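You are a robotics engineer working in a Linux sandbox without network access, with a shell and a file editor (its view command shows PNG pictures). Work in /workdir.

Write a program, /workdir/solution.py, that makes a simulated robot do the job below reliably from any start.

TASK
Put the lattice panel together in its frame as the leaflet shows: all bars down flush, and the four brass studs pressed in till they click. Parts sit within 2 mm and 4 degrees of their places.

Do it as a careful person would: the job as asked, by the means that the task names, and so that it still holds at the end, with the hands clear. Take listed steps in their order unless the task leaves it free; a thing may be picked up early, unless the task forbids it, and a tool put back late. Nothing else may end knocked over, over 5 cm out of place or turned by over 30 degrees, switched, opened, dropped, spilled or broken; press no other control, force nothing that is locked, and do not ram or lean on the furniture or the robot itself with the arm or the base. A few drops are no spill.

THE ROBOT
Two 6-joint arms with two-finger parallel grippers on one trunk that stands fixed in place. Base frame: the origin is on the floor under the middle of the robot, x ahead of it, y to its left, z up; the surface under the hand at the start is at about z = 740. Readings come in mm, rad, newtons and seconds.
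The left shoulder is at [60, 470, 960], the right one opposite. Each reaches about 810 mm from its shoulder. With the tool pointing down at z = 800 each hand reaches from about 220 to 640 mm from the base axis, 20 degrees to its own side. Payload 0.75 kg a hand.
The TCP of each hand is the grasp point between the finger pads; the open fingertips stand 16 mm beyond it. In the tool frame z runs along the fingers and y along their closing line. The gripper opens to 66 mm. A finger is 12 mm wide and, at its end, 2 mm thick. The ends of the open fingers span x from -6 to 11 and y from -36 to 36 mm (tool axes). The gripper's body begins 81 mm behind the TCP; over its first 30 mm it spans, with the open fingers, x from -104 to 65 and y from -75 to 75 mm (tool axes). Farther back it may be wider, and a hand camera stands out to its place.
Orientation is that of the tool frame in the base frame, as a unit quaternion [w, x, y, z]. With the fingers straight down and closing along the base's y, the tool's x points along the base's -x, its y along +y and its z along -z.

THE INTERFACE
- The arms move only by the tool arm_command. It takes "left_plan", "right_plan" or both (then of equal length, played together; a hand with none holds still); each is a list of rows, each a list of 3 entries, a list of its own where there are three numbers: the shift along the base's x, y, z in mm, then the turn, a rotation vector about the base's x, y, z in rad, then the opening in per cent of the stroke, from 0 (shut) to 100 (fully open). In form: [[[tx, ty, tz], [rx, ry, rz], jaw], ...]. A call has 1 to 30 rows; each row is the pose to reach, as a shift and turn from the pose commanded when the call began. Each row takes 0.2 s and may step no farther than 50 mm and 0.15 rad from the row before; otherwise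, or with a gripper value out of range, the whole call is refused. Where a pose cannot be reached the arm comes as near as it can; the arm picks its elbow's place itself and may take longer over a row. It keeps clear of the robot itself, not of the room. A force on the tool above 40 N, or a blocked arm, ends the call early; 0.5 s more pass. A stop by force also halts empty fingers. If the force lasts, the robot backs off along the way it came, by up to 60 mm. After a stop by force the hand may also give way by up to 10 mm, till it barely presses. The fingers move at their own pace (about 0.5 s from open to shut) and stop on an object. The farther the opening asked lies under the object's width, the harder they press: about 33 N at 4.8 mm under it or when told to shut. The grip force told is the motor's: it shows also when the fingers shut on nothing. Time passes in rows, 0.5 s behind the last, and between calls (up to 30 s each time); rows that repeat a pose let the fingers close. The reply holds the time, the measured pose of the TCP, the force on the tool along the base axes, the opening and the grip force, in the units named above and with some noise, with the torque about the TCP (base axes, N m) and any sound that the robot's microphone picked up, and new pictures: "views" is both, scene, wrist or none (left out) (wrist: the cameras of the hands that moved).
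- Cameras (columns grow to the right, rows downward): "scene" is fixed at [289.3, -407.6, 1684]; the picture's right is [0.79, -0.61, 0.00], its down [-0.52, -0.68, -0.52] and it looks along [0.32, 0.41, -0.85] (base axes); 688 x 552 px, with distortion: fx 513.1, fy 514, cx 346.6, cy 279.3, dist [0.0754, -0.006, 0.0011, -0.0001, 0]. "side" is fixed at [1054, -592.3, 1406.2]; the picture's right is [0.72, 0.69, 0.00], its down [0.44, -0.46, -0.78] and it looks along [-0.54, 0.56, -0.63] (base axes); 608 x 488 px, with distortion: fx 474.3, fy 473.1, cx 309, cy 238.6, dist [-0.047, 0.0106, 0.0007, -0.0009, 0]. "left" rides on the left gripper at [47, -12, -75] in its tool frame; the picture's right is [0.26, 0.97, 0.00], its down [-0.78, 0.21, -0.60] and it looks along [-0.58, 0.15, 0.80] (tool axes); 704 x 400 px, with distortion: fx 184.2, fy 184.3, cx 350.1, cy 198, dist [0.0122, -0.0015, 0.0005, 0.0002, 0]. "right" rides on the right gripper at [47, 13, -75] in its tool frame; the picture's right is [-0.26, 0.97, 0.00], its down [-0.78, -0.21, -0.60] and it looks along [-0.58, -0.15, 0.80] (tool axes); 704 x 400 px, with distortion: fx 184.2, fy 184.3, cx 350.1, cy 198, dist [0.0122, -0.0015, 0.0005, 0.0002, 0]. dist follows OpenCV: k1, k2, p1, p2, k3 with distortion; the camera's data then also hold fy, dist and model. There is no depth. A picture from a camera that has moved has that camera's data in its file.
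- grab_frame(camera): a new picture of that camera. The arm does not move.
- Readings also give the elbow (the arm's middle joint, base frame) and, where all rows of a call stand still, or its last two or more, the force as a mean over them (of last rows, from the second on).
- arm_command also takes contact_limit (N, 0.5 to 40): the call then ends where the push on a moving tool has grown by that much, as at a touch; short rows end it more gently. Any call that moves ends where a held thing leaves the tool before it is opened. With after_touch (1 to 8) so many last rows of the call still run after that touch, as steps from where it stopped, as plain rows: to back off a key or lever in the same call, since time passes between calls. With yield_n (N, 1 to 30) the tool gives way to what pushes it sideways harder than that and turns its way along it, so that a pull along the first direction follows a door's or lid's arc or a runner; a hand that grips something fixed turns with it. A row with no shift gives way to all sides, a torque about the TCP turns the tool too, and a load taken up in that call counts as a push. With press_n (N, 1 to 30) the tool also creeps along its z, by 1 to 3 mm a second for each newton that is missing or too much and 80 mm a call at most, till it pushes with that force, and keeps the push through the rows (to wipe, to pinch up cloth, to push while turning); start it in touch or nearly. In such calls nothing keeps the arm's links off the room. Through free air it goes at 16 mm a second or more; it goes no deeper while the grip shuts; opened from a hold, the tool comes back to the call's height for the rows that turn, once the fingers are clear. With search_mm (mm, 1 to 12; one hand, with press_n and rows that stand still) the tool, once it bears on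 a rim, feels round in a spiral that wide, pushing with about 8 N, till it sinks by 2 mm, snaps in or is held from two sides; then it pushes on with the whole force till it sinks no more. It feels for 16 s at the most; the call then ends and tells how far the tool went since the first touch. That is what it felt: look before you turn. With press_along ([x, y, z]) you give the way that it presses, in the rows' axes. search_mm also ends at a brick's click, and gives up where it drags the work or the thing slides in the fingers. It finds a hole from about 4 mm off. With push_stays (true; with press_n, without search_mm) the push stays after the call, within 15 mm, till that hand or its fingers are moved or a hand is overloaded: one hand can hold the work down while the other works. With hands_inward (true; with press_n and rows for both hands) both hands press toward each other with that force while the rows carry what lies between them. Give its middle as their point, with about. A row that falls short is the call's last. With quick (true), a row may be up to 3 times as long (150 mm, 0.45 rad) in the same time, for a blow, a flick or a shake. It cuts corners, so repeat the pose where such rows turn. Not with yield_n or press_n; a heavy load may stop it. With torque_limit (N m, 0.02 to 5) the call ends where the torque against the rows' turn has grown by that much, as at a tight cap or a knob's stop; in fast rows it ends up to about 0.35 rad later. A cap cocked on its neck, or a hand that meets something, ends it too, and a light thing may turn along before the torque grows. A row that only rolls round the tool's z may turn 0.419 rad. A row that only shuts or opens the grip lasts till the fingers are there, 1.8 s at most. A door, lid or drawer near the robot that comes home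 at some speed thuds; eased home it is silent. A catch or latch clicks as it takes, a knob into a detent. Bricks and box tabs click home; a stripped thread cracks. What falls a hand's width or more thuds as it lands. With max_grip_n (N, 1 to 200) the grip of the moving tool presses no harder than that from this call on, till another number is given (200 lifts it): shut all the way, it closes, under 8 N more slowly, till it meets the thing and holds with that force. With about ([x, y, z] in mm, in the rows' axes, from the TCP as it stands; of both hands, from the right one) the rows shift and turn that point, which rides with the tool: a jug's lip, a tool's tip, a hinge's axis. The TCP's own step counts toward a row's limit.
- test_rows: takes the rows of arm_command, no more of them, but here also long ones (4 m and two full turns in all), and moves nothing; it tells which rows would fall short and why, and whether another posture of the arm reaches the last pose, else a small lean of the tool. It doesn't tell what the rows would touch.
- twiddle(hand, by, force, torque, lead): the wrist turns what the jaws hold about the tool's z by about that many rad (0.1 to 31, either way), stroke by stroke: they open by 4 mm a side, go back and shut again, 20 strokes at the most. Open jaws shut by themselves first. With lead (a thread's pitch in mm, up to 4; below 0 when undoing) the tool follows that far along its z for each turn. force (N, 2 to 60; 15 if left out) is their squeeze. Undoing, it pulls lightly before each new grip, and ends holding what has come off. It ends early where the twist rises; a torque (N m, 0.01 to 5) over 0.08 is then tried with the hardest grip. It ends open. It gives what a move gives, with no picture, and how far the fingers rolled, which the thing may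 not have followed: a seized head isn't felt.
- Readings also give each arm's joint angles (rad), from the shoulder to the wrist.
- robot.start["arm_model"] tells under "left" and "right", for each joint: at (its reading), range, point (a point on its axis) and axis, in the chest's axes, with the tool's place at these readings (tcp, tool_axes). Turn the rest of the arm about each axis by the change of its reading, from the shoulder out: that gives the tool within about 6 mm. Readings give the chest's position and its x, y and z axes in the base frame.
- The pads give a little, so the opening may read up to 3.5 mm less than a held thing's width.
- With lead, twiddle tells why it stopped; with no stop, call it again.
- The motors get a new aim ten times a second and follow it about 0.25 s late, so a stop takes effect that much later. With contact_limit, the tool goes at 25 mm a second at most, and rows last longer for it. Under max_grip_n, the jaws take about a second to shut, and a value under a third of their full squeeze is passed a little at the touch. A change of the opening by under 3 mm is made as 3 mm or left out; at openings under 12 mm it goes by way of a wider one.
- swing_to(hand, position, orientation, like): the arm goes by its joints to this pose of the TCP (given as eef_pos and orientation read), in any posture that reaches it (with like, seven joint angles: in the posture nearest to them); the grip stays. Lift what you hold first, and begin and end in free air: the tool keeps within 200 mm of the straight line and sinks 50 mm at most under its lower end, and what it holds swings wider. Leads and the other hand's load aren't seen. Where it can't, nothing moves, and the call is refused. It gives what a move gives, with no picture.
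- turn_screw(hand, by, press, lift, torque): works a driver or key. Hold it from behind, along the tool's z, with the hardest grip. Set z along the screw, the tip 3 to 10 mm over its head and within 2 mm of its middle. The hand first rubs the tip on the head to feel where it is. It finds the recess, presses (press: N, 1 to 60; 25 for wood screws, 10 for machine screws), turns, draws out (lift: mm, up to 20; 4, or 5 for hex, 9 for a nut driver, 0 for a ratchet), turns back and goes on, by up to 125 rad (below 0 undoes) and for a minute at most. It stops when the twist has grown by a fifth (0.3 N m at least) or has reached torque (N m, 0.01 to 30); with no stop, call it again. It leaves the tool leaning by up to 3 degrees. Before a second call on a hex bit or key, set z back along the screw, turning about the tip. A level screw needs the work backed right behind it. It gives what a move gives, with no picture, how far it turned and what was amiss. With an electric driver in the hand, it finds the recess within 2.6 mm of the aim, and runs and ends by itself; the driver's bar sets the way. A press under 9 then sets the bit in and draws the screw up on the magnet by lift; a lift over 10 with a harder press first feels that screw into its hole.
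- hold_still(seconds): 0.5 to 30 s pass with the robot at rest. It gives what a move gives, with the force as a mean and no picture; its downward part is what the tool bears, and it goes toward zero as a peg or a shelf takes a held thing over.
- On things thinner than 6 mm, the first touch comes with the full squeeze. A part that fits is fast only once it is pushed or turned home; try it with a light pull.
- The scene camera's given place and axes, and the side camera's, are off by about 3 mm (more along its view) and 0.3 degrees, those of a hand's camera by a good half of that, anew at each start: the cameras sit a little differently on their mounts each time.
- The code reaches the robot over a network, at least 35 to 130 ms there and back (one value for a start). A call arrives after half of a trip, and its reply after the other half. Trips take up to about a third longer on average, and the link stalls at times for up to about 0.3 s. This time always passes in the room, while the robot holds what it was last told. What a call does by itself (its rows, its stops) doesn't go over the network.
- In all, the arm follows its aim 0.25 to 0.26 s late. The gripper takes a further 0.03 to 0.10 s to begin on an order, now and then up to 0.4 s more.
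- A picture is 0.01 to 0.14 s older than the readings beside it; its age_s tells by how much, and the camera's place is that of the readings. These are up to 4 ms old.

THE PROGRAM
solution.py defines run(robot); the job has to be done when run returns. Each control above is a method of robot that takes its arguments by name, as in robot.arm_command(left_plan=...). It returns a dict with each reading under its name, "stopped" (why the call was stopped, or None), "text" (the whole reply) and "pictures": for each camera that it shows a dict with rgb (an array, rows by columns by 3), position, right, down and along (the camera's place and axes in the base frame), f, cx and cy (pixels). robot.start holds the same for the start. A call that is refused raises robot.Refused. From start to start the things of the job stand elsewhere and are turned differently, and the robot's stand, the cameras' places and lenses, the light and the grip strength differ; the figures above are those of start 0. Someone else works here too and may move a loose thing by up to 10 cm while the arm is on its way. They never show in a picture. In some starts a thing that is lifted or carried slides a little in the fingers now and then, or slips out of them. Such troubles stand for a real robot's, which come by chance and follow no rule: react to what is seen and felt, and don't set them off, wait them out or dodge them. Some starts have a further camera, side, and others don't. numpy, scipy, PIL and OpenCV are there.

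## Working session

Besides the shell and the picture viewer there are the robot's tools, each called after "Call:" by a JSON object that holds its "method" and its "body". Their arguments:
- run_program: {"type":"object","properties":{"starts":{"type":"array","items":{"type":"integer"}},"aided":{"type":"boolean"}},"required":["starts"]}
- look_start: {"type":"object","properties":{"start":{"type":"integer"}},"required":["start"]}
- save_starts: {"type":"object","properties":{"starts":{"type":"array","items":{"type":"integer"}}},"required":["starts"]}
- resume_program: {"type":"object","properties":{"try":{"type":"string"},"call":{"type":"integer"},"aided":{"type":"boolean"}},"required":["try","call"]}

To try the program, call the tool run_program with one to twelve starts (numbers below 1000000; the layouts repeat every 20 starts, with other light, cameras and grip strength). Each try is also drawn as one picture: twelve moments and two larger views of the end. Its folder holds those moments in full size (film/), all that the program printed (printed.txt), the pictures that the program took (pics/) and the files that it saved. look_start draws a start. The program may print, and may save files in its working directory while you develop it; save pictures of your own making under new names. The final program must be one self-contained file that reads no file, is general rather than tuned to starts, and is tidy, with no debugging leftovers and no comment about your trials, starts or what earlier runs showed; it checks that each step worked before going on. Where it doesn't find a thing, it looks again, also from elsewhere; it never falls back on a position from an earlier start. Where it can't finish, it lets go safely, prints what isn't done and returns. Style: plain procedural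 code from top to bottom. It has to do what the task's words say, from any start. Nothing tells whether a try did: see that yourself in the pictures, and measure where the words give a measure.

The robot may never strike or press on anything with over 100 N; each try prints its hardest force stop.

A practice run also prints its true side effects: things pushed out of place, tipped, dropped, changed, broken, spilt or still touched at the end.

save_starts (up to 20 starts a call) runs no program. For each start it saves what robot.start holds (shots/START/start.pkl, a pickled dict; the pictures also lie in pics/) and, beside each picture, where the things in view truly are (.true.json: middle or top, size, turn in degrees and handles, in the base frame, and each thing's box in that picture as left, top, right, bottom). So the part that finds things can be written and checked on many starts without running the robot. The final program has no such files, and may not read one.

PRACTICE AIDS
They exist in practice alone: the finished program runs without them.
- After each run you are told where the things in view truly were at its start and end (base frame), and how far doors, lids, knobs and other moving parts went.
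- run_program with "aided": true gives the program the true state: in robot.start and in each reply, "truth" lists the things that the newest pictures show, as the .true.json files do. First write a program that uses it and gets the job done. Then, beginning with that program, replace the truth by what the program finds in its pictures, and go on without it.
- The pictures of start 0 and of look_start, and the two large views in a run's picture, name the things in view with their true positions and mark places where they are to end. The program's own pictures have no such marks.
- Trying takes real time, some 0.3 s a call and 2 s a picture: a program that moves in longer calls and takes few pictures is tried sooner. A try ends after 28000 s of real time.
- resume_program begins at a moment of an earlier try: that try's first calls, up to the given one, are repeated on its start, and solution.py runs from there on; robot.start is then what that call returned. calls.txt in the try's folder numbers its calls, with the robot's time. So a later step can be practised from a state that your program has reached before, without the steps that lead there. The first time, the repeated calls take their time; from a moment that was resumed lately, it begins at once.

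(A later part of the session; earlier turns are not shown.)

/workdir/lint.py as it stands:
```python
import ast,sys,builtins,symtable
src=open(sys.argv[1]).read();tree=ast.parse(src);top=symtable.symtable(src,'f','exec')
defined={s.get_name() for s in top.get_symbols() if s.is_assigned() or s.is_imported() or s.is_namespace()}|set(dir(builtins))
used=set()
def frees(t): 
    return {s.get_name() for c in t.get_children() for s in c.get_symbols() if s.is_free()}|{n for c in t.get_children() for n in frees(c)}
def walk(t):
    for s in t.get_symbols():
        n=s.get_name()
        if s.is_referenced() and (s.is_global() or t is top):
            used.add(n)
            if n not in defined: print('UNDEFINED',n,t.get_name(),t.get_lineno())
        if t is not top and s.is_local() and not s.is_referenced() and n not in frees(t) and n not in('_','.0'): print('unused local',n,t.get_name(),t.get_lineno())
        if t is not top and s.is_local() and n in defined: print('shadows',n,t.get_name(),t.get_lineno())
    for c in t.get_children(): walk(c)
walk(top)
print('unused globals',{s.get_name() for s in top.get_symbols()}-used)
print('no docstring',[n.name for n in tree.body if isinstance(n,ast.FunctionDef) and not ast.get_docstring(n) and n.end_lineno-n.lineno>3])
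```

```bash
cd /workdir && cp -r src bak/src_052 && cat src/[0-8]*.py > solution.py && python3 lint.py solution.py | grep -v "unused local\|shadows kind"; awk 'length>120' solution.py; python3 -c "import solution" && md5sum solution.py && cp solution.py bak/final_052.py && sed -n 1,640p solution.py
```

```text
shadows out frame_shape 140
shadows out turning_holds 876
unused globals {'turning_holds', 'run'}
no docstring []
08251f5b8edad4920df94d26d1f5ae36  solution.py
"""Assemble the lattice panel: long bars, short bars, then the four studs.

Lengths are in mm, angles in rad unless a name or comment says degrees. A pose is
a 4 x 4 matrix in the base frame.
"""
from contextlib import suppress
from itertools import product

import cv2
import numpy as np
from scipy.spatial import ConvexHull
from scipy.spatial.transform import Rotation

HANDS = ("left", "right")
X, Y, UP = np.eye(3)


# ---------------------------------------------------------------- poses

def turn(vector):
    return Rotation.from_rotvec(vector).as_matrix()


def turn_vector(matrix):
    return Rotation.from_matrix(matrix).as_rotvec()


def pose_of(position, axes=np.eye(3)):
    pose = np.eye(4)
    pose[:3, :3], pose[:3, 3] = axes, position
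    return pose


def flat_pose(x, y, z, yaw):
    return pose_of([x, y, z], turn(UP * yaw))


def inverse(pose):
    return pose_of(-pose[:3, :3].T @ pose[:3, 3], pose[:3, :3].T)


def apply(pose, points):
    return np.asarray(points, float) @ pose[:3, :3].T + pose[:3, 3]


def nudged(pose, step):
    """The pose shifted by step[:3] and turned about its own origin by step[3:]."""
    return pose_of(pose[:3, 3] + step[:3], turn(step[3:]) @ pose[:3, :3])


def turned_about(pose, point, vector):
    return pose_of(point, turn(vector)) @ pose_of(-point) @ pose


def raised(pose, height):
    return pose_of(pose[:3, 3] + UP * height, pose[:3, :3])


def difference(goal, pose):
    """The step that nudges pose onto goal."""
    return np.r_[goal[:3, 3] - pose[:3, 3], turn_vector(goal[:3, :3] @ pose[:3, :3].T)]


def yaw_of(pose):
    return np.arctan2(pose[1, 0], pose[0, 0])


def length(vector):
    return float(np.linalg.norm(vector))


# ---------------------------------------------------------------- the parts

TABLE_Z = 740.0
PITCH = 42.0                    # from one bar of the lattice to the next
HEIGHT, WIDTH = 24.0, 14.0      # section of a bar
NOTCH, CHAMFER = 14.4, 1.5
TOOTH = PITCH - NOTCH           # what stands between two notches
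RAIL, TENON = 26.0, 12.0
LONG_PLACES = PITCH * (np.arange(4) - 1.5)
SHORT_PLACES = PITCH * (np.arange(6) - 2.5)
INNER = np.array([140.0, 98.0])     # half the frame's opening
HEAD_RADIUS, HEAD_HEIGHT, PIN_RADIUS, PIN_LENGTH = 10.3, 14.0, 3.0, 14.0
STUD_TILT = 62.5                # degrees from upright of a stud that lies on its rim and its pin
PROUD = 2.0                     # how high a stud stands in its hole before it is pressed
HOLDER_HEIGHT, HOLDER_PLACES = 18.0, 52.0 * (np.arange(4) - 1.5)
CLEAT_LENGTH, CLEAT_WIDTH, CLEAT_HEIGHT = 49.0, 18.0, 10.0

# Brightness of an upturned face against the table's, and how far the colour leans to red.
LOOKS = {"table": (1.0, 0.0), "frame": (0.8, 0.3), "teak": (1.0, 0.38), "ash": (1.7, 0.2),
         "brass": (1.0, 0.65), "pine": (1.2, 0.3)}


def block(xs, ys, zs):
    return np.array([[x, y, z] for x in xs for y in ys for z in zs], float)


def tooth(x0, x1, ys, root, tip, chamfers=(CHAMFER, CHAMFER)):
    """A block between two notches; the edges of its tip that face them are chamfered."""
    back = np.sign(root - tip)
    outline = [(x0, root), (x1, root), (x0, tip + back * chamfers[0]), (x0 + chamfers[0], tip),
               (x1, tip + back * chamfers[1]), (x1 - chamfers[1], tip)]
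    return np.array([[x, y, z] for x, z in outline for y in ys], float)


def teeth(places, end, ys, root, tip, end_chamfer=0.0):
    starts, stops = np.r_[-end, places + NOTCH / 2], np.r_[places - NOTCH / 2, end]
    return [tooth(a, b, ys, root, tip, (end_chamfer if a == -end else CHAMFER, end_chamfer if b == end else CHAMFER))
            for a, b in zip(starts, stops)]


def lathe(outline, sides=20):
    angles = np.arange(sides) * 2 * np.pi / sides
    return np.array([[r * np.cos(a), r * np.sin(a), z] for r, z in outline for a in angles])


def shape_of(pieces, material, spacing=1.5):
    """A union of convex pieces: their planes for ray casting, and points along their edges."""
    planes, edges = [], []
    for corners in pieces:
        hull = ConvexHull(corners)
        planes.append(np.unique(hull.equations.round(6), axis=0))
        for i, neighbours in enumerate(hull.neighbors):
            for k, j in enumerate(neighbours):
                n, m = hull.equations[i, :3], hull.equations[j, :3]
                if i < j and n @ m < 0.9999:
                    a, b = corners[np.delete(hull.simplices[i], k)]
                    span = length(b - a)
                    count = max(1, int(span / spacing))
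                    edges += [np.r_[a + (b - a) * (s + 0.5) / count, (b - a) / span, n, m, span / count]
                              for s in range(count)]
    most = max(len(p) for p in planes)
    edges = np.array(edges)
    return {"planes": np.array([np.resize(p, (most, 4)) for p in planes]), "material": material,
            "low": np.array([p.min(0) for p in pieces]), "high": np.array([p.max(0) for p in pieces]),
            "points": edges[:, :3], "tangents": edges[:, 3:6], "faces": edges[:, 6:12].reshape(-1, 2, 3),
            "spans": edges[:, 12], "lottery": np.arange(len(edges)) * 0.618034 % 1}


def frame_shape():
    """The frame's x runs along the long bars; its origin is at half its height."""
    pieces, h = [], HEIGHT / 2
    for axis, places in ((0, SHORT_PLACES), (1, LONG_PLACES)):
        along, out = INNER[axis], INNER[1 - axis]
        ends = (-along - RAIL * (axis == 0), along + RAIL * (axis == 0))
        rail = [block(ends, (out + TENON + 0.3, out + RAIL), (-h, h)), block(ends, (out, out + TENON + 0.3), (-h, 0))]
        rail += teeth(places, ends[1], (out, out + TENON + 0.3), 0, h)
        for side in (1, -1):
            pieces += [(p * [1, side, 1])[:, [axis, 1 - axis, 2]] for p in rail]
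    return shape_of(pieces, "frame")


def cleats_shape():
    """The angles on the table that hold the frame's corners, in the frame's axes."""
    (x, y), zs = INNER + RAIL, (-HEIGHT / 2, CLEAT_HEIGHT - HEIGHT / 2)
    angle = [block((x - CLEAT_LENGTH, x + CLEAT_WIDTH), (y, y + CLEAT_WIDTH), zs),
             block((x, x + CLEAT_WIDTH), (y - CLEAT_LENGTH, y), zs)]
    return shape_of([piece * mirror for piece in angle for mirror in block((1, -1), (1, -1), (1,))], "pine")


def long_bar_shape():
    ys, h = (-WIDTH / 2, WIDTH / 2), HEIGHT / 2
    spine = tooth(0.3 - INNER[0], INNER[0] - 0.3, ys, 0, -h)
    return shape_of([spine] + teeth(SHORT_PLACES, INNER[0] + TENON, ys, 0, h), "teak")


def short_bar_shape():
    ys, h, end = (-WIDTH / 2, WIDTH / 2), HEIGHT / 2, INNER[1] + TENON
    spine = block((-end, end), ys, (0, h))
    return shape_of([spine] + teeth(LONG_PLACES, INNER[1] - 0.3, ys, 0, -h, CHAMFER), "ash")


def stud_shape():
    """The stud's origin is the middle of its head's underside."""
    head = lathe([(HEAD_RADIUS, 0)] + [(HEAD_RADIUS * r, HEAD_HEIGHT - 4.5 * r * r) for r in (1, 0.7, 0.25)])
    pin = lathe([(PIN_RADIUS, 0), (PIN_RADIUS, 2 - PIN_LENGTH), (PIN_RADIUS - 1, -PIN_LENGTH)])
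    return shape_of([head, pin], "brass", 0.8)


SHAPES = {"frame": frame_shape(), "long": long_bar_shape(), "short": short_bar_shape(), "stud": stud_shape(),
          "holder": shape_of([block((-100, 100), (-18, 18), (-HOLDER_HEIGHT, 0))], "pine"), "cleats": cleats_shape()}

# One shut finger in the tool's axes: blade, knuckle and root.
FINGER = [np.vstack([block((-4, 7), (0, 2), (17,)), block((-23, 22), (6, 26), (-52,))]),
          lathe([(12, 6), (12, 26)], 12)[:, [0, 2, 1]] + [15, 0, -47],
          block((-22, 20), (6, 25), (-50, -68, -81))]


# ---------------------------------------------------------------- cameras and model fitting

def camera_of(picture):
    """A picture's camera, with its image in colours relative to the table's."""
    axes = np.array([picture["right"], picture["down"], picture["along"]], float).T
    rgb = cv2.GaussianBlur(picture["rgb"].astype(np.float32), (0, 0), 0.6)
    total = rgb.sum(2)
    grey = (np.ptp(rgb, axis=2) < 0.12 * total) & (total > 0.6 * np.percentile(total, 60)) & (rgb.max(2) < 245)
    table = np.median(rgb[grey], axis=0) if grey.sum() > 500 else np.full(3, 130.0)
    return {"pose": pose_of(picture["position"], Rotation.from_matrix(axes).as_matrix()),
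            "focal": np.array([picture["f"], picture.get("fy", picture["f"])]),
            "centre": np.array([picture["cx"], picture["cy"]]), "dist": picture.get("dist", np.zeros(5)),
            "image": (rgb / table).astype(np.float32), "glare": 235 / table, "hidden": np.zeros(rgb.shape[:2], bool)}


def project(camera, points):
    """Pixels of points that are given in the camera's own axes."""
    depth = np.maximum(points[..., 2], 1e-3)
    x, y = np.clip(points[..., 0] / depth, -2.6, 2.6), np.clip(points[..., 1] / depth, -2.6, 2.6)
    k1, k2, p1, p2, k3 = camera["dist"]
    r2 = x * x + y * y
    radial = 1 + r2 * (k1 + r2 * (k2 + r2 * k3))
    u = x * radial + 2 * p1 * x * y + p2 * (r2 + 2 * x * x)
    v = y * radial + p1 * (r2 + 2 * y * y) + 2 * p2 * x * y
    return np.stack([u, v], -1) * camera["focal"] + camera["centre"]


def in_view(camera, pixels):
    """Which of the pixels lie in the picture and are not hidden by the robot."""
    rows, columns = camera["hidden"].shape
    u, v = pixels[..., 0].round().astype(int), pixels[..., 1].round().astype(int)
    inside = (u > 2) & (u < columns - 3) & (v > 2) & (v < rows - 3)
    return inside & ~camera["hidden"][v.clip(0, rows - 1), u.clip(0, columns - 1)]


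def hide(camera, points, margin):
    """Mark the outline of a convex thing as hiding what lies behind it."""
    points = apply(inverse(camera["pose"]), points)
    points = points[points[:, 2] > 3]
    if len(points) > 2:
        mask = np.zeros(camera["hidden"].shape, np.uint8)
        outline = cv2.convexHull(project(camera, points).round().astype(np.int32))
        cv2.fillConvexPoly(mask, outline, 1)
        cv2.polylines(mask, [outline], True, 1, 2 * margin)
        camera["hidden"] |= mask > 0


def hide_fingers(camera, tool, opening):
    for piece in FINGER:
        for side in (1, -1):
            hide(camera, apply(tool, (piece + [0, opening / 2, 0]) * [1, side, 1]), 4)


def sample(image, pixels):
    pixels = pixels.astype(np.float32)
    return cv2.remap(image, pixels[..., 0], pixels[..., 1], cv2.INTER_LINEAR, borderMode=cv2.BORDER_REPLICATE)


def tone(rgb):
    """Log brightness and (weighted) redness of colours that are relative to the table's."""
    redness = (rgb[..., 0] - rgb[..., 2]) / (rgb[..., 0] + rgb[..., 2] + 0.08)
    return np.stack([np.log(rgb.mean(-1) + 0.04), 2.5 * redness], -1)


def cast(origin, rays, things):
    """For each ray: how far it gets, the thing it meets (-1: the table) and that face's normal."""
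    far = np.where(rays[:, 2] < -1e-6, (TABLE_Z - origin[2]) / np.minimum(rays[:, 2], -1e-6), 1e6)
    met, normals = np.full(len(rays), -1), np.tile(UP, (len(rays), 1))
    for index, thing in enumerate(things):
        shape, axes = SHAPES[thing["kind"]], thing["pose"][:3, :3]
        start, way = apply(inverse(thing["pose"]), origin), rays @ axes + 1e-9
        a, b = (shape["low"].min(0) - start) / way, (shape["high"].max(0) - start) / way
        near = np.flatnonzero(np.minimum(a, b).max(1).clip(0) < np.maximum(a, b).min(1))
        a, b = (shape["low"] - start) / way[near, None], (shape["high"] - start) / way[near, None]
        ray, piece = np.nonzero(np.minimum(a, b).max(2).clip(0) < np.maximum(a, b).min(2))
        ray, planes = near[ray], shape["planes"][piece]
        slope = np.einsum("nkj,nj->nk", planes[..., :3], way[ray]) + 1e-12
        crossing = -(planes[..., :3] @ start + planes[..., 3]) / slope
        entries = np.where(slope < 0, crossing, -np.inf)
        entry = entries.max(1)
        hit = np.flatnonzero((entry > 0) & (entry < np.where(slope > 0, crossing, np.inf).min(1)) & (entry < far[ray]))
        hit = hit[np.argsort(-entry[hit])]
        far[ray[hit]], met[ray[hit]] = entry[hit], index
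        normals[ray[hit]] = planes[hit, entries[hit].argmax(1), :3] @ axes.T
    return far, met, normals


def expected_tone(things, met, normals):
    """The tones that the faces which some rays have met should have."""
    looks = np.array([LOOKS[SHAPES[t["kind"]]["material"]] for t in things] + [LOOKS["table"]])[met]
    shade = np.where(looks[:, 1] > 0.6, 0.9, 0.42 + 0.58 * normals[:, 2].clip(0) ** 1.5)
    return np.stack([np.log(looks[:, 0] * shade + 0.04), 2.5 * looks[:, 1]], -1)


def edge_points(camera, things, gap=4.0):
    """Points on the edges that the camera should see, with the change of tone across each."""
    eye, to_camera = camera["pose"][:3, 3], inverse(camera["pose"])
    found = [np.zeros((0, 9))]
    for index, thing in enumerate(things):
        if thing.get("unsure") or thing.get("backdrop"):
            continue
        shape, placed = SHAPES[thing["kind"]], to_camera @ thing["pose"]
        points = apply(placed, shape["points"])
        facing = np.einsum("nkj,nj->nk", shape["faces"] @ placed[:3, :3].T, points) < 0
        crease = (shape["faces"][:, 0] * shape["faces"][:, 1]).sum(1) < 0.8
        keep = np.flatnonzero((points[:, 2] > 12) & ((facing[:, 0] != facing[:, 1]) | (facing[:, 0] & crease)))
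        pixels = project(camera, points[keep])
        along = project(camera, points[keep] + 0.1 * shape["tangents"][keep] @ placed[:3, :3].T) - pixels
        size = np.linalg.norm(along, axis=1) + 1e-9
        ok = in_view(camera, pixels) & (shape["lottery"][keep] * gap < 10 * size * shape["spans"][keep])
        across = along[:, ::-1] * [-1, 1] / size[:, None]
        found.append(np.c_[np.full(len(keep), index), shape["points"][keep], points[keep], across][ok])
    found = np.vstack(found)
    owner, points, across = found[:, 0].astype(int), found[:, 4:7], found[:, 7:9]
    aside = np.c_[across / camera["focal"], np.zeros(len(found))] * points[:, 2:]
    rays = np.vstack([points, points - aside, points + aside]) @ camera["pose"][:3, :3].T
    far, met, normals = cast(eye, rays, things)
    tones = expected_tone(things, met, normals).reshape(3, -1, 2)
    step, met = tones[2] - tones[1], met.reshape(3, -1)
    unsure = np.array([bool(t.get("unsure")) for t in things] + [False])
    ok = (far[:len(found)] > 1 - 0.4 / np.linalg.norm(points, axis=1)) & (np.linalg.norm(step, axis=1) > 0.25)
    ok &= ((met[1] == owner) | (met[2] == owner)) & ~unsure[met[1]] & ~unsure[met[2]]
    return {"owner": owner[ok], "local": found[ok, 1:4], "across": across[ok], "step": step[ok], "tones": tones[1:, ok]}


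def edge_profiles(camera, edges, pixels, reach):
    """How well each pixel across each edge point looks like that edge, and where its steepest spot is."""
    offsets = np.arange(-reach - 3, reach + 4)
    across = edges["across"][:, None]
    line = pixels[:, None] + offsets[None, :, None] * across
    rgb = sum(sample(camera["image"], line + k * across[..., ::-1] * [-1, 1]) for k in (-1, 0, 1)) / 3
< truncated lines 325-356 >
...ye(first[-1])
    for reach in reaches:
        edges = edge_points(camera, things, 4.0 if reach < 6 else 7.0)
        owner = edges["owner"]
        if len(owner) == 0:
            break
        start = edge_pixels(camera, things, edges)[0]
        score, exact = edge_profiles(camera, edges, start, reach + 1)
        for width in np.array([0.7, 0.5, 0.35, 0.3]) * reach:
            pixels, points, levers = edge_pixels(camera, things, edges)
            misses = exact - ((pixels - start) * edges["across"]).sum(1)[:, None]
            weights = score * np.exp(-0.5 * (misses / width) ** 2)
            rows, best = np.arange(len(owner)), weights.argmax(1)
            miss, weight = misses[rows, best], weights[rows, best] / (2.0 * width) ** 2
            pull = edges["across"] * camera["focal"] / points[:, 2:]
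            pull = np.c_[pull, -(pull * points[:, :2]).sum(1) / points[:, 2]] @ camera["pose"][:3, :3].T
            rays = points @ camera["pose"][:3, :3].T
            jacobian = np.zeros((len(owner), first[-1]))
            jacobian[:, :first[1]] = -np.c_[pull, np.cross(rays, pull)] @ spread
            for index in range(len(things)):
                mine, columns = owner == index, slice(first[index + 1], first[index + 2])
                jacobian[mine, columns] = np.c_[pull[mine], np.cross(levers[mine], pull[mine])] @ bases[index + 1]
            stiffness = jacobian.T @ (jacobian * weight[:, None]) + np.eye(first[-1])
            change = np.linalg.solve(stiffness, jacobian.T @ (weight * miss) - state)
            state += change
            for mover, basis, a, b in zip(movers, bases, first, first[1:]):
                mover["pose"] = nudged(mover["pose"], basis @ change[a:b])
    covariance = np.linalg.inv(stiffness)
    good = np.zeros(0, bool) if len(owner) == 0 else (np.abs(miss) < 1.0) & (score[rows, best] > 0.3)
    for index, (mover, basis, a, b) in enumerate(zip(movers, bases, first, first[1:])):
        mine = (owner == index - 1) if index else np.ones(len(owner), bool)
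        mover["seen"], mover["match"] = int(mine.sum()), good[mine].sum() / max(mine.sum(), 1)
        mover["doubt"] = basis @ covariance[a:b, a:b] @ basis.T


def best_steps(camera, things, mover, spread, count=3):
    """Nudges of the camera or of one thing, out of many within the spread, that suit the picture best."""
    edges = edge_points(camera, things, 6.0)
    mine = np.flatnonzero([mover is camera or mover is things[i] for i in edges["owner"]])
    if len(mine) < 8:
        return [np.zeros(6)]
    edges = {key: edges[key][mine[::1 + len(mine) // 260]] for key in ("owner", "local", "across", "step")}
    _, points, levers = edge_pixels(camera, things, edges)
    axes, dice = camera["pose"][:3, :3], np.random.default_rng(0)
    levers = points @ axes.T if mover is camera else levers
    tones, wanted = tone(camera["image"]), edges["step"] / (edges["step"] ** 2).sum(1)[:, None]
    tries = dice.normal(size=(2400, spread.shape[1]))
    for blur, scatter in ((2.5, 0.3), (2.0, 0.15), (1.3, 0.07), (1.0, 0.0)):
        steps = tries @ spread.T * (-1 if mover is camera else 1)
        moved = points + (steps[:, None, :3] + np.cross(steps[:, None, 3:], levers)) @ axes
        pixels, soft = project(camera, moved), cv2.GaussianBlur(tones, (0, 0), blur)
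        aside = 1.3 * blur * edges["across"]
        change = sample(soft, pixels + aside) - sample(soft, pixels - aside)
        scores = np.where(in_view(camera, pixels), (change * wanted).sum(2).clip(-0.2, 0.6), 0.1).mean(1)
        tries = tries[np.argsort(0.002 * (tries ** 2).sum(1) - scores)]
        if scatter:
            tries = np.repeat(tries[:50], 20, axis=0) + scatter * dice.normal(size=(1000, spread.shape[1]))
    chosen = [tries[0]]
    for candidate in tries[:500]:
        if len(chosen) < count and min(length(candidate - c) for c in chosen) > 0.8:
            chosen.append(candidate)
    return [spread @ c for c in chosen]


# ---------------------------------------------------------------- the arms

STROKE = 66.0
TOUCH = np.zeros(3)             # the force of a move that may end against something
TIP = 17.0                      # from the TCP to the fingertips
FRICTION = np.array([5.0, 16.0, 8.5, 3.0, 2.5, 5.0]) * 1e-3    # how far an aim must lead its joint to move it
SAG = np.array([0.0, 4.6, 2.8, 8.0, 7.0, 0.0]) * 1e-5         # rad for each mm of lever
STIFFNESS = np.array([43.0, 265.0, 227.0, 10.4, 37.0, 10.4]) * 1e3     # N mm for each rad

# Likely errors of the readings: of each joint, then (shift and turn) of the shoulder's place, of the
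# camera on its mount, and what is left over at one spot. An arm's "errors" are learnt from its pictures.
ERROR_SIZES = np.r_[0.02, 0.012, 0.015, 0.05, 0.015, 0.05,
                    10.0, 10.0, 4.0, np.repeat([0.006, 2.0, 0.004, 0.5, 0.0025], 3)]


def arm_of(robot, hand):
    """An arm's model, its latest readings and what has been learnt about it."""
    model, chest = robot.start["arm_model"][hand], np.array(robot.start["chest position"])
    used = np.flatnonzero(np.any(model["axis"], axis=1))
    axes = np.array(model["axis"])[used]
    arm = {"robot": robot, "hand": hand, "used": used,
           "at": np.array(model["at"])[used], "range": np.array(model["range"])[used],
           "axes": axes / np.linalg.norm(axes, axis=1)[:, None], "points": np.array(model["point"])[used] + chest,
           "tool": pose_of(model["tcp"] + chest, Rotation.from_matrix(np.transpose(model["tool_axes"])).as_matrix()),
           "good looks": 0, "clicks": 0, "opening": STROKE,
           "lag": np.zeros(6), "errors": np.zeros(24), "doubt": np.diag(ERROR_SIZES ** 2)}
    arm["forearm"] = length(arm["tool"][:3, 3] - arm["points"][4])
    take_reading(arm, robot.start)
    arm["mount"] = inverse(arm["read"]) @ camera_of(robot.start["pictures"][hand])["pose"]
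    return arm


def forward(arm, joints):
    """The tool's pose by the arm's model, and each joint's axis and place."""
    pose, axes, places = np.eye(4), np.zeros((6, 3)), np.zeros((6, 3))
    for i, spin in enumerate(turn(arm["axes"] * (joints - arm["at"])[:, None])):
        point = arm["points"][i]
        axes[i], places[i] = pose[:3, :3] @ arm["axes"][i], apply(pose, point)
        pose = pose @ pose_of(point - spin @ point, spin)
    return pose @ arm["tool"], axes, places


def jacobian_of(arm, joints):
    pose, axes, places = forward(arm, joints)
    return pose, np.vstack([np.cross(axes, pose[:3, 3] - places).T, axes.T])


def carried(offset):
    """Turns a nudge about one point into the same nudge about a point that lies offset from it."""
    matrix = np.eye(6)
    matrix[:3, 3:] = np.cross(np.eye(3), offset).T
    return matrix


def drift(arm, pose):
    """The part of the tool's error that does not come from the joints' readings."""
    return carried(pose[:3, 3] - arm["points"][1]) @ arm["errors"][6:12] + arm["errors"][18:]


def tool_pose(arm, joints=None):
    """Where the tool truly is at these readings (or at the latest)."""
    pose = forward(arm, (arm["joints"] if joints is None else joints) + arm["errors"][:6])[0]
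    return nudged(pose, drift(arm, pose))


def damped_step(jacobian, miss, damping):
    return np.linalg.solve(jacobian.T @ jacobian + damping * np.eye(6), jacobian.T @ miss)


def solve(arm, goal):
    """The readings at which the tool is truly at the goal, elbow up; None if it is out of reach."""
    pose = nudged(goal, -drift(arm, goal))
    shoulder, elbow, wrist = arm["points"][[1, 2, 4]]
    upper, lower = length(elbow - shoulder), length(wrist - elbow)
    ray = pose[:3, 3] - pose[:3, 2] * arm["forearm"] - shoulder
    if not 200 < length(ray) < upper + lower - 2:
        return None
    joints = arm["at"].copy()
    for sign, span in ((-1, wrist - shoulder), (1, ray)):
        reach = length(span)
        rise = np.arcsin(span[2] / reach) + np.arccos((upper ** 2 + reach ** 2 - lower ** 2) / (2 * upper * reach))
        bend = np.arccos((reach ** 2 - upper ** 2 - lower ** 2) / (2 * upper * lower))
        joints[:3] += sign * np.array([np.arctan2(span[1], span[0]) * arm["axes"][0, 2], -rise, bend])
    joints[3:] = 0
    rest = forward(arm, joints)[0][:3, :3].T @ pose[:3, :3]
    joints[3:] = (np.arctan2(rest[1, 2], rest[0, 2]), np.arccos(rest[2, 2].clip(-1, 1)),
                  np.arctan2(rest[2, 1], -rest[2, 0]))
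    joints[[3, 5]] *= arm["axes"][0, 2]
    reached, jacobian = jacobian_of(arm, joints)
    joints += damped_step(jacobian, difference(pose, reached), 1e-4) - arm["errors"][:6]
    inside = np.all((joints > arm["range"][:, 0] + 0.04) & (joints < arm["range"][:, 1] - 0.04))
    return joints if inside else None


def sag(arm, joints):
    """How far each joint comes to rest beyond its aim."""
    pose, axes, places = forward(arm, joints)
    weight_at = 0.75 * places[4] + 0.25 * pose[:3, 3]
    return -SAG * np.cross(axes, weight_at - places)[:, 2] + arm["lag"]


def effort(arm, joints, force):
    """How far the aims must lie beyond the joints for the fingertips to push with this force."""
    pose, axes, places = forward(arm, joints)
    return np.cross(axes, apply(pose, UP * TIP) - places) @ force / STIFFNESS


def take_reading(arm, reply):
    """Note the readings; the joints' are refined by the tool's pose, which is told more finely."""
    w, x, y, z = reply[arm["hand"] + "_orientation"]
    arm["read"] = pose_of(reply[arm["hand"] + "_eef_pos"], Rotation.from_quat([x, y, z, w]).as_matrix())
    joints = np.array(reply[arm["hand"] + "_joint angles"])[arm["used"]]
    pose, jacobian = jacobian_of(arm, joints)
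    weights = np.array([3.0, 3.0, 3.0, 800.0, 800.0, 800.0])
    arm["joints"] = joints + damped_step(jacobian * weights[:, None], weights * difference(arm["read"], pose), 1e6)
    arm["gap"], arm["force"] = reply[arm["hand"] + "_opening"], np.array(reply[arm["hand"] + "_contact_force"])


def take_control(arm):
    """Give the arm an aim that is known, where it stands: rows are told from the last aim."""
    arm["aim"] = arm["joints"] - sag(arm, arm["joints"])
    pose, like = forward(arm, arm["aim"])[0], np.zeros(7)
    like[arm["used"]] = arm["aim"]
    x, y, z, w = Rotation.from_matrix(pose[:3, :3]).as_quat()
    with suppress(arm["robot"].Refused):
        take_reading(arm, arm["robot"].swing_to(hand=arm["hand"], position=pose[:3, 3].tolist(),
                                                orientation=[w, x, y, z], like=like.tolist()))


def rows_between(arm, start, goal, speed):
    """Joint angles on the way from start to goal, no more than one row's step apart."""
    marks = [forward(arm, start + (goal - start) * share)[0] for share in (0, 0.5, 1)]
    step = 2 * np.max([np.abs(difference(a, b)) for a, b in zip(marks, marks[1:])], axis=0)
    count = int(np.ceil(max(length(step[:3]) / speed, length(step[3:]) / (0.003 * max(speed, 36)), 0.01)))
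    return list(start + (goal - start) * np.arange(1, count + 1)[:, None] / count)


def send(arm, aims, opening=None):
    """Play joint aims, one a row. Tells whether they were played to the end."""
    aims = sum((rows_between(arm, a, b, 47) for a, b in zip([arm["aim"]] + aims, aims)), [])
    arm["opening"] = arm["opening"] if opening is None else opening
    for first in range(0, len(aims), 30):
        start, part = forward(arm, arm["aim"])[0], aims[first:first + 30]
        steps = [difference(forward(arm, aim)[0], start) for aim in part]
        rows = [[step[:3].tolist(), step[3:].tolist(), 100 * arm["opening"] / STROKE] for step in steps]
        try:
            reply = arm["robot"].arm_command(**{arm["hand"] + "_plan": rows})
        except arm["robot"].Refused:
            return False
        take_reading(arm, reply)
        arm["aim"] = part[-1].copy()
        arm["clicks"] += any(word in str(reply.get("heard")) for word in ("snap", "click"))
        if reply["stopped"] or any("out of reach" in key for key in reply):
            take_control(arm)
            return False
    return True


def drive(arm, path, speed=36.0, opening=None, force=None):
    """Take the joints along a path, leading each by its friction, and end with that lead taken off.

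    A force is given where something may be touched. Moves in free air teach the arm its lag.
    """
    aims, here, lead = [], arm["joints"], np.zeros(6)
    push = 0 if force is None else effort(arm, path[-1], force)
    for goal in path:
        lead = (lead + 4 * (goal - here)).clip(-FRICTION, FRICTION)
        aims += [joints - sag(arm, joints) + lead + push for joints in rows_between(arm, here, goal, speed)]
        here = goal
    played = send(arm, aims + [aims[-1], here - sag(arm, here) + push], opening)
    if played and force is None:
        arm["lag"] += 0.15 * (arm["joints"] - here).clip(-0.01, 0.01)
    return played


def path_between(arm, start, goal):
    """Joint angles that take the wrist along a straight line while the tool turns evenly; None if there are none."""
    wrists = [pose[:3, 3] - pose[:3, 2] * arm["forearm"] for pose in (start, goal)]
    spin = difference(goal, start)[3:]
    count = int(np.ceil(max(length(wrists[1] - wrists[0]) / 70, length(spin) / 0.22, 0.01)))
    path = []
    for share in np.arange(1, count + 1) / count:
        wrist, axes = wrists[0] + (wrists[1] - wrists[0]) * share, turn(spin * share) @ start[:3, :3]
        path.append(solve(arm, pose_of(wrist + axes[:, 2] * arm["forearm"], axes)))
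        if path[-1] is None:
            return None
    return path


def path_through(arm, goals):
    """Joint angles from where the arm is through the goals; None if one is out of reach or a joint would jump."""
    path = [arm["joints"]]
    for start, goal in zip([tool_pose(arm)] + goals, goals):
        leg = path_between(arm, start, goal)
        if leg is None:
            return None
        path += leg
    return path[1:] if np.abs(np.diff(path, axis=0)).max() < 1.2 else None


def move(arm, *goals, **options):
    """Take the tool through the goals on straight lines. Tells whether it went all the way."""
    path = path_through(arm, list(goals))
    return path is not None and drive(arm, path, **options)


def settle(arm, goal, place, limits, reach=0.0, **options):
    """Correct the tool toward its goal. Tells whether it is near enough.

    The miss is judged at the two points that lie reach from place along its x, by limits along its axes.
    """
    ends, joints = apply(place, [[reach, 0, 0], [-reach, 0, 0]]), solve(arm, goal)
    for tries_left in range(5, -1, -1):
        miss = (apply(tool_pose(arm) @ inverse(goal), ends) - ends) @ place[:3, :3]
        if np.all(np.abs(miss) < limits) or joints is None or not tries_left:
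            return np.all(np.abs(miss) < 2 * np.array(limits))
        drive(arm, [joints], **options)


def grip(arm, opening):
    return send(arm, [arm["aim"]] * 2, opening)


# ---------------------------------------------------------------- looking

def without(things, part):
```

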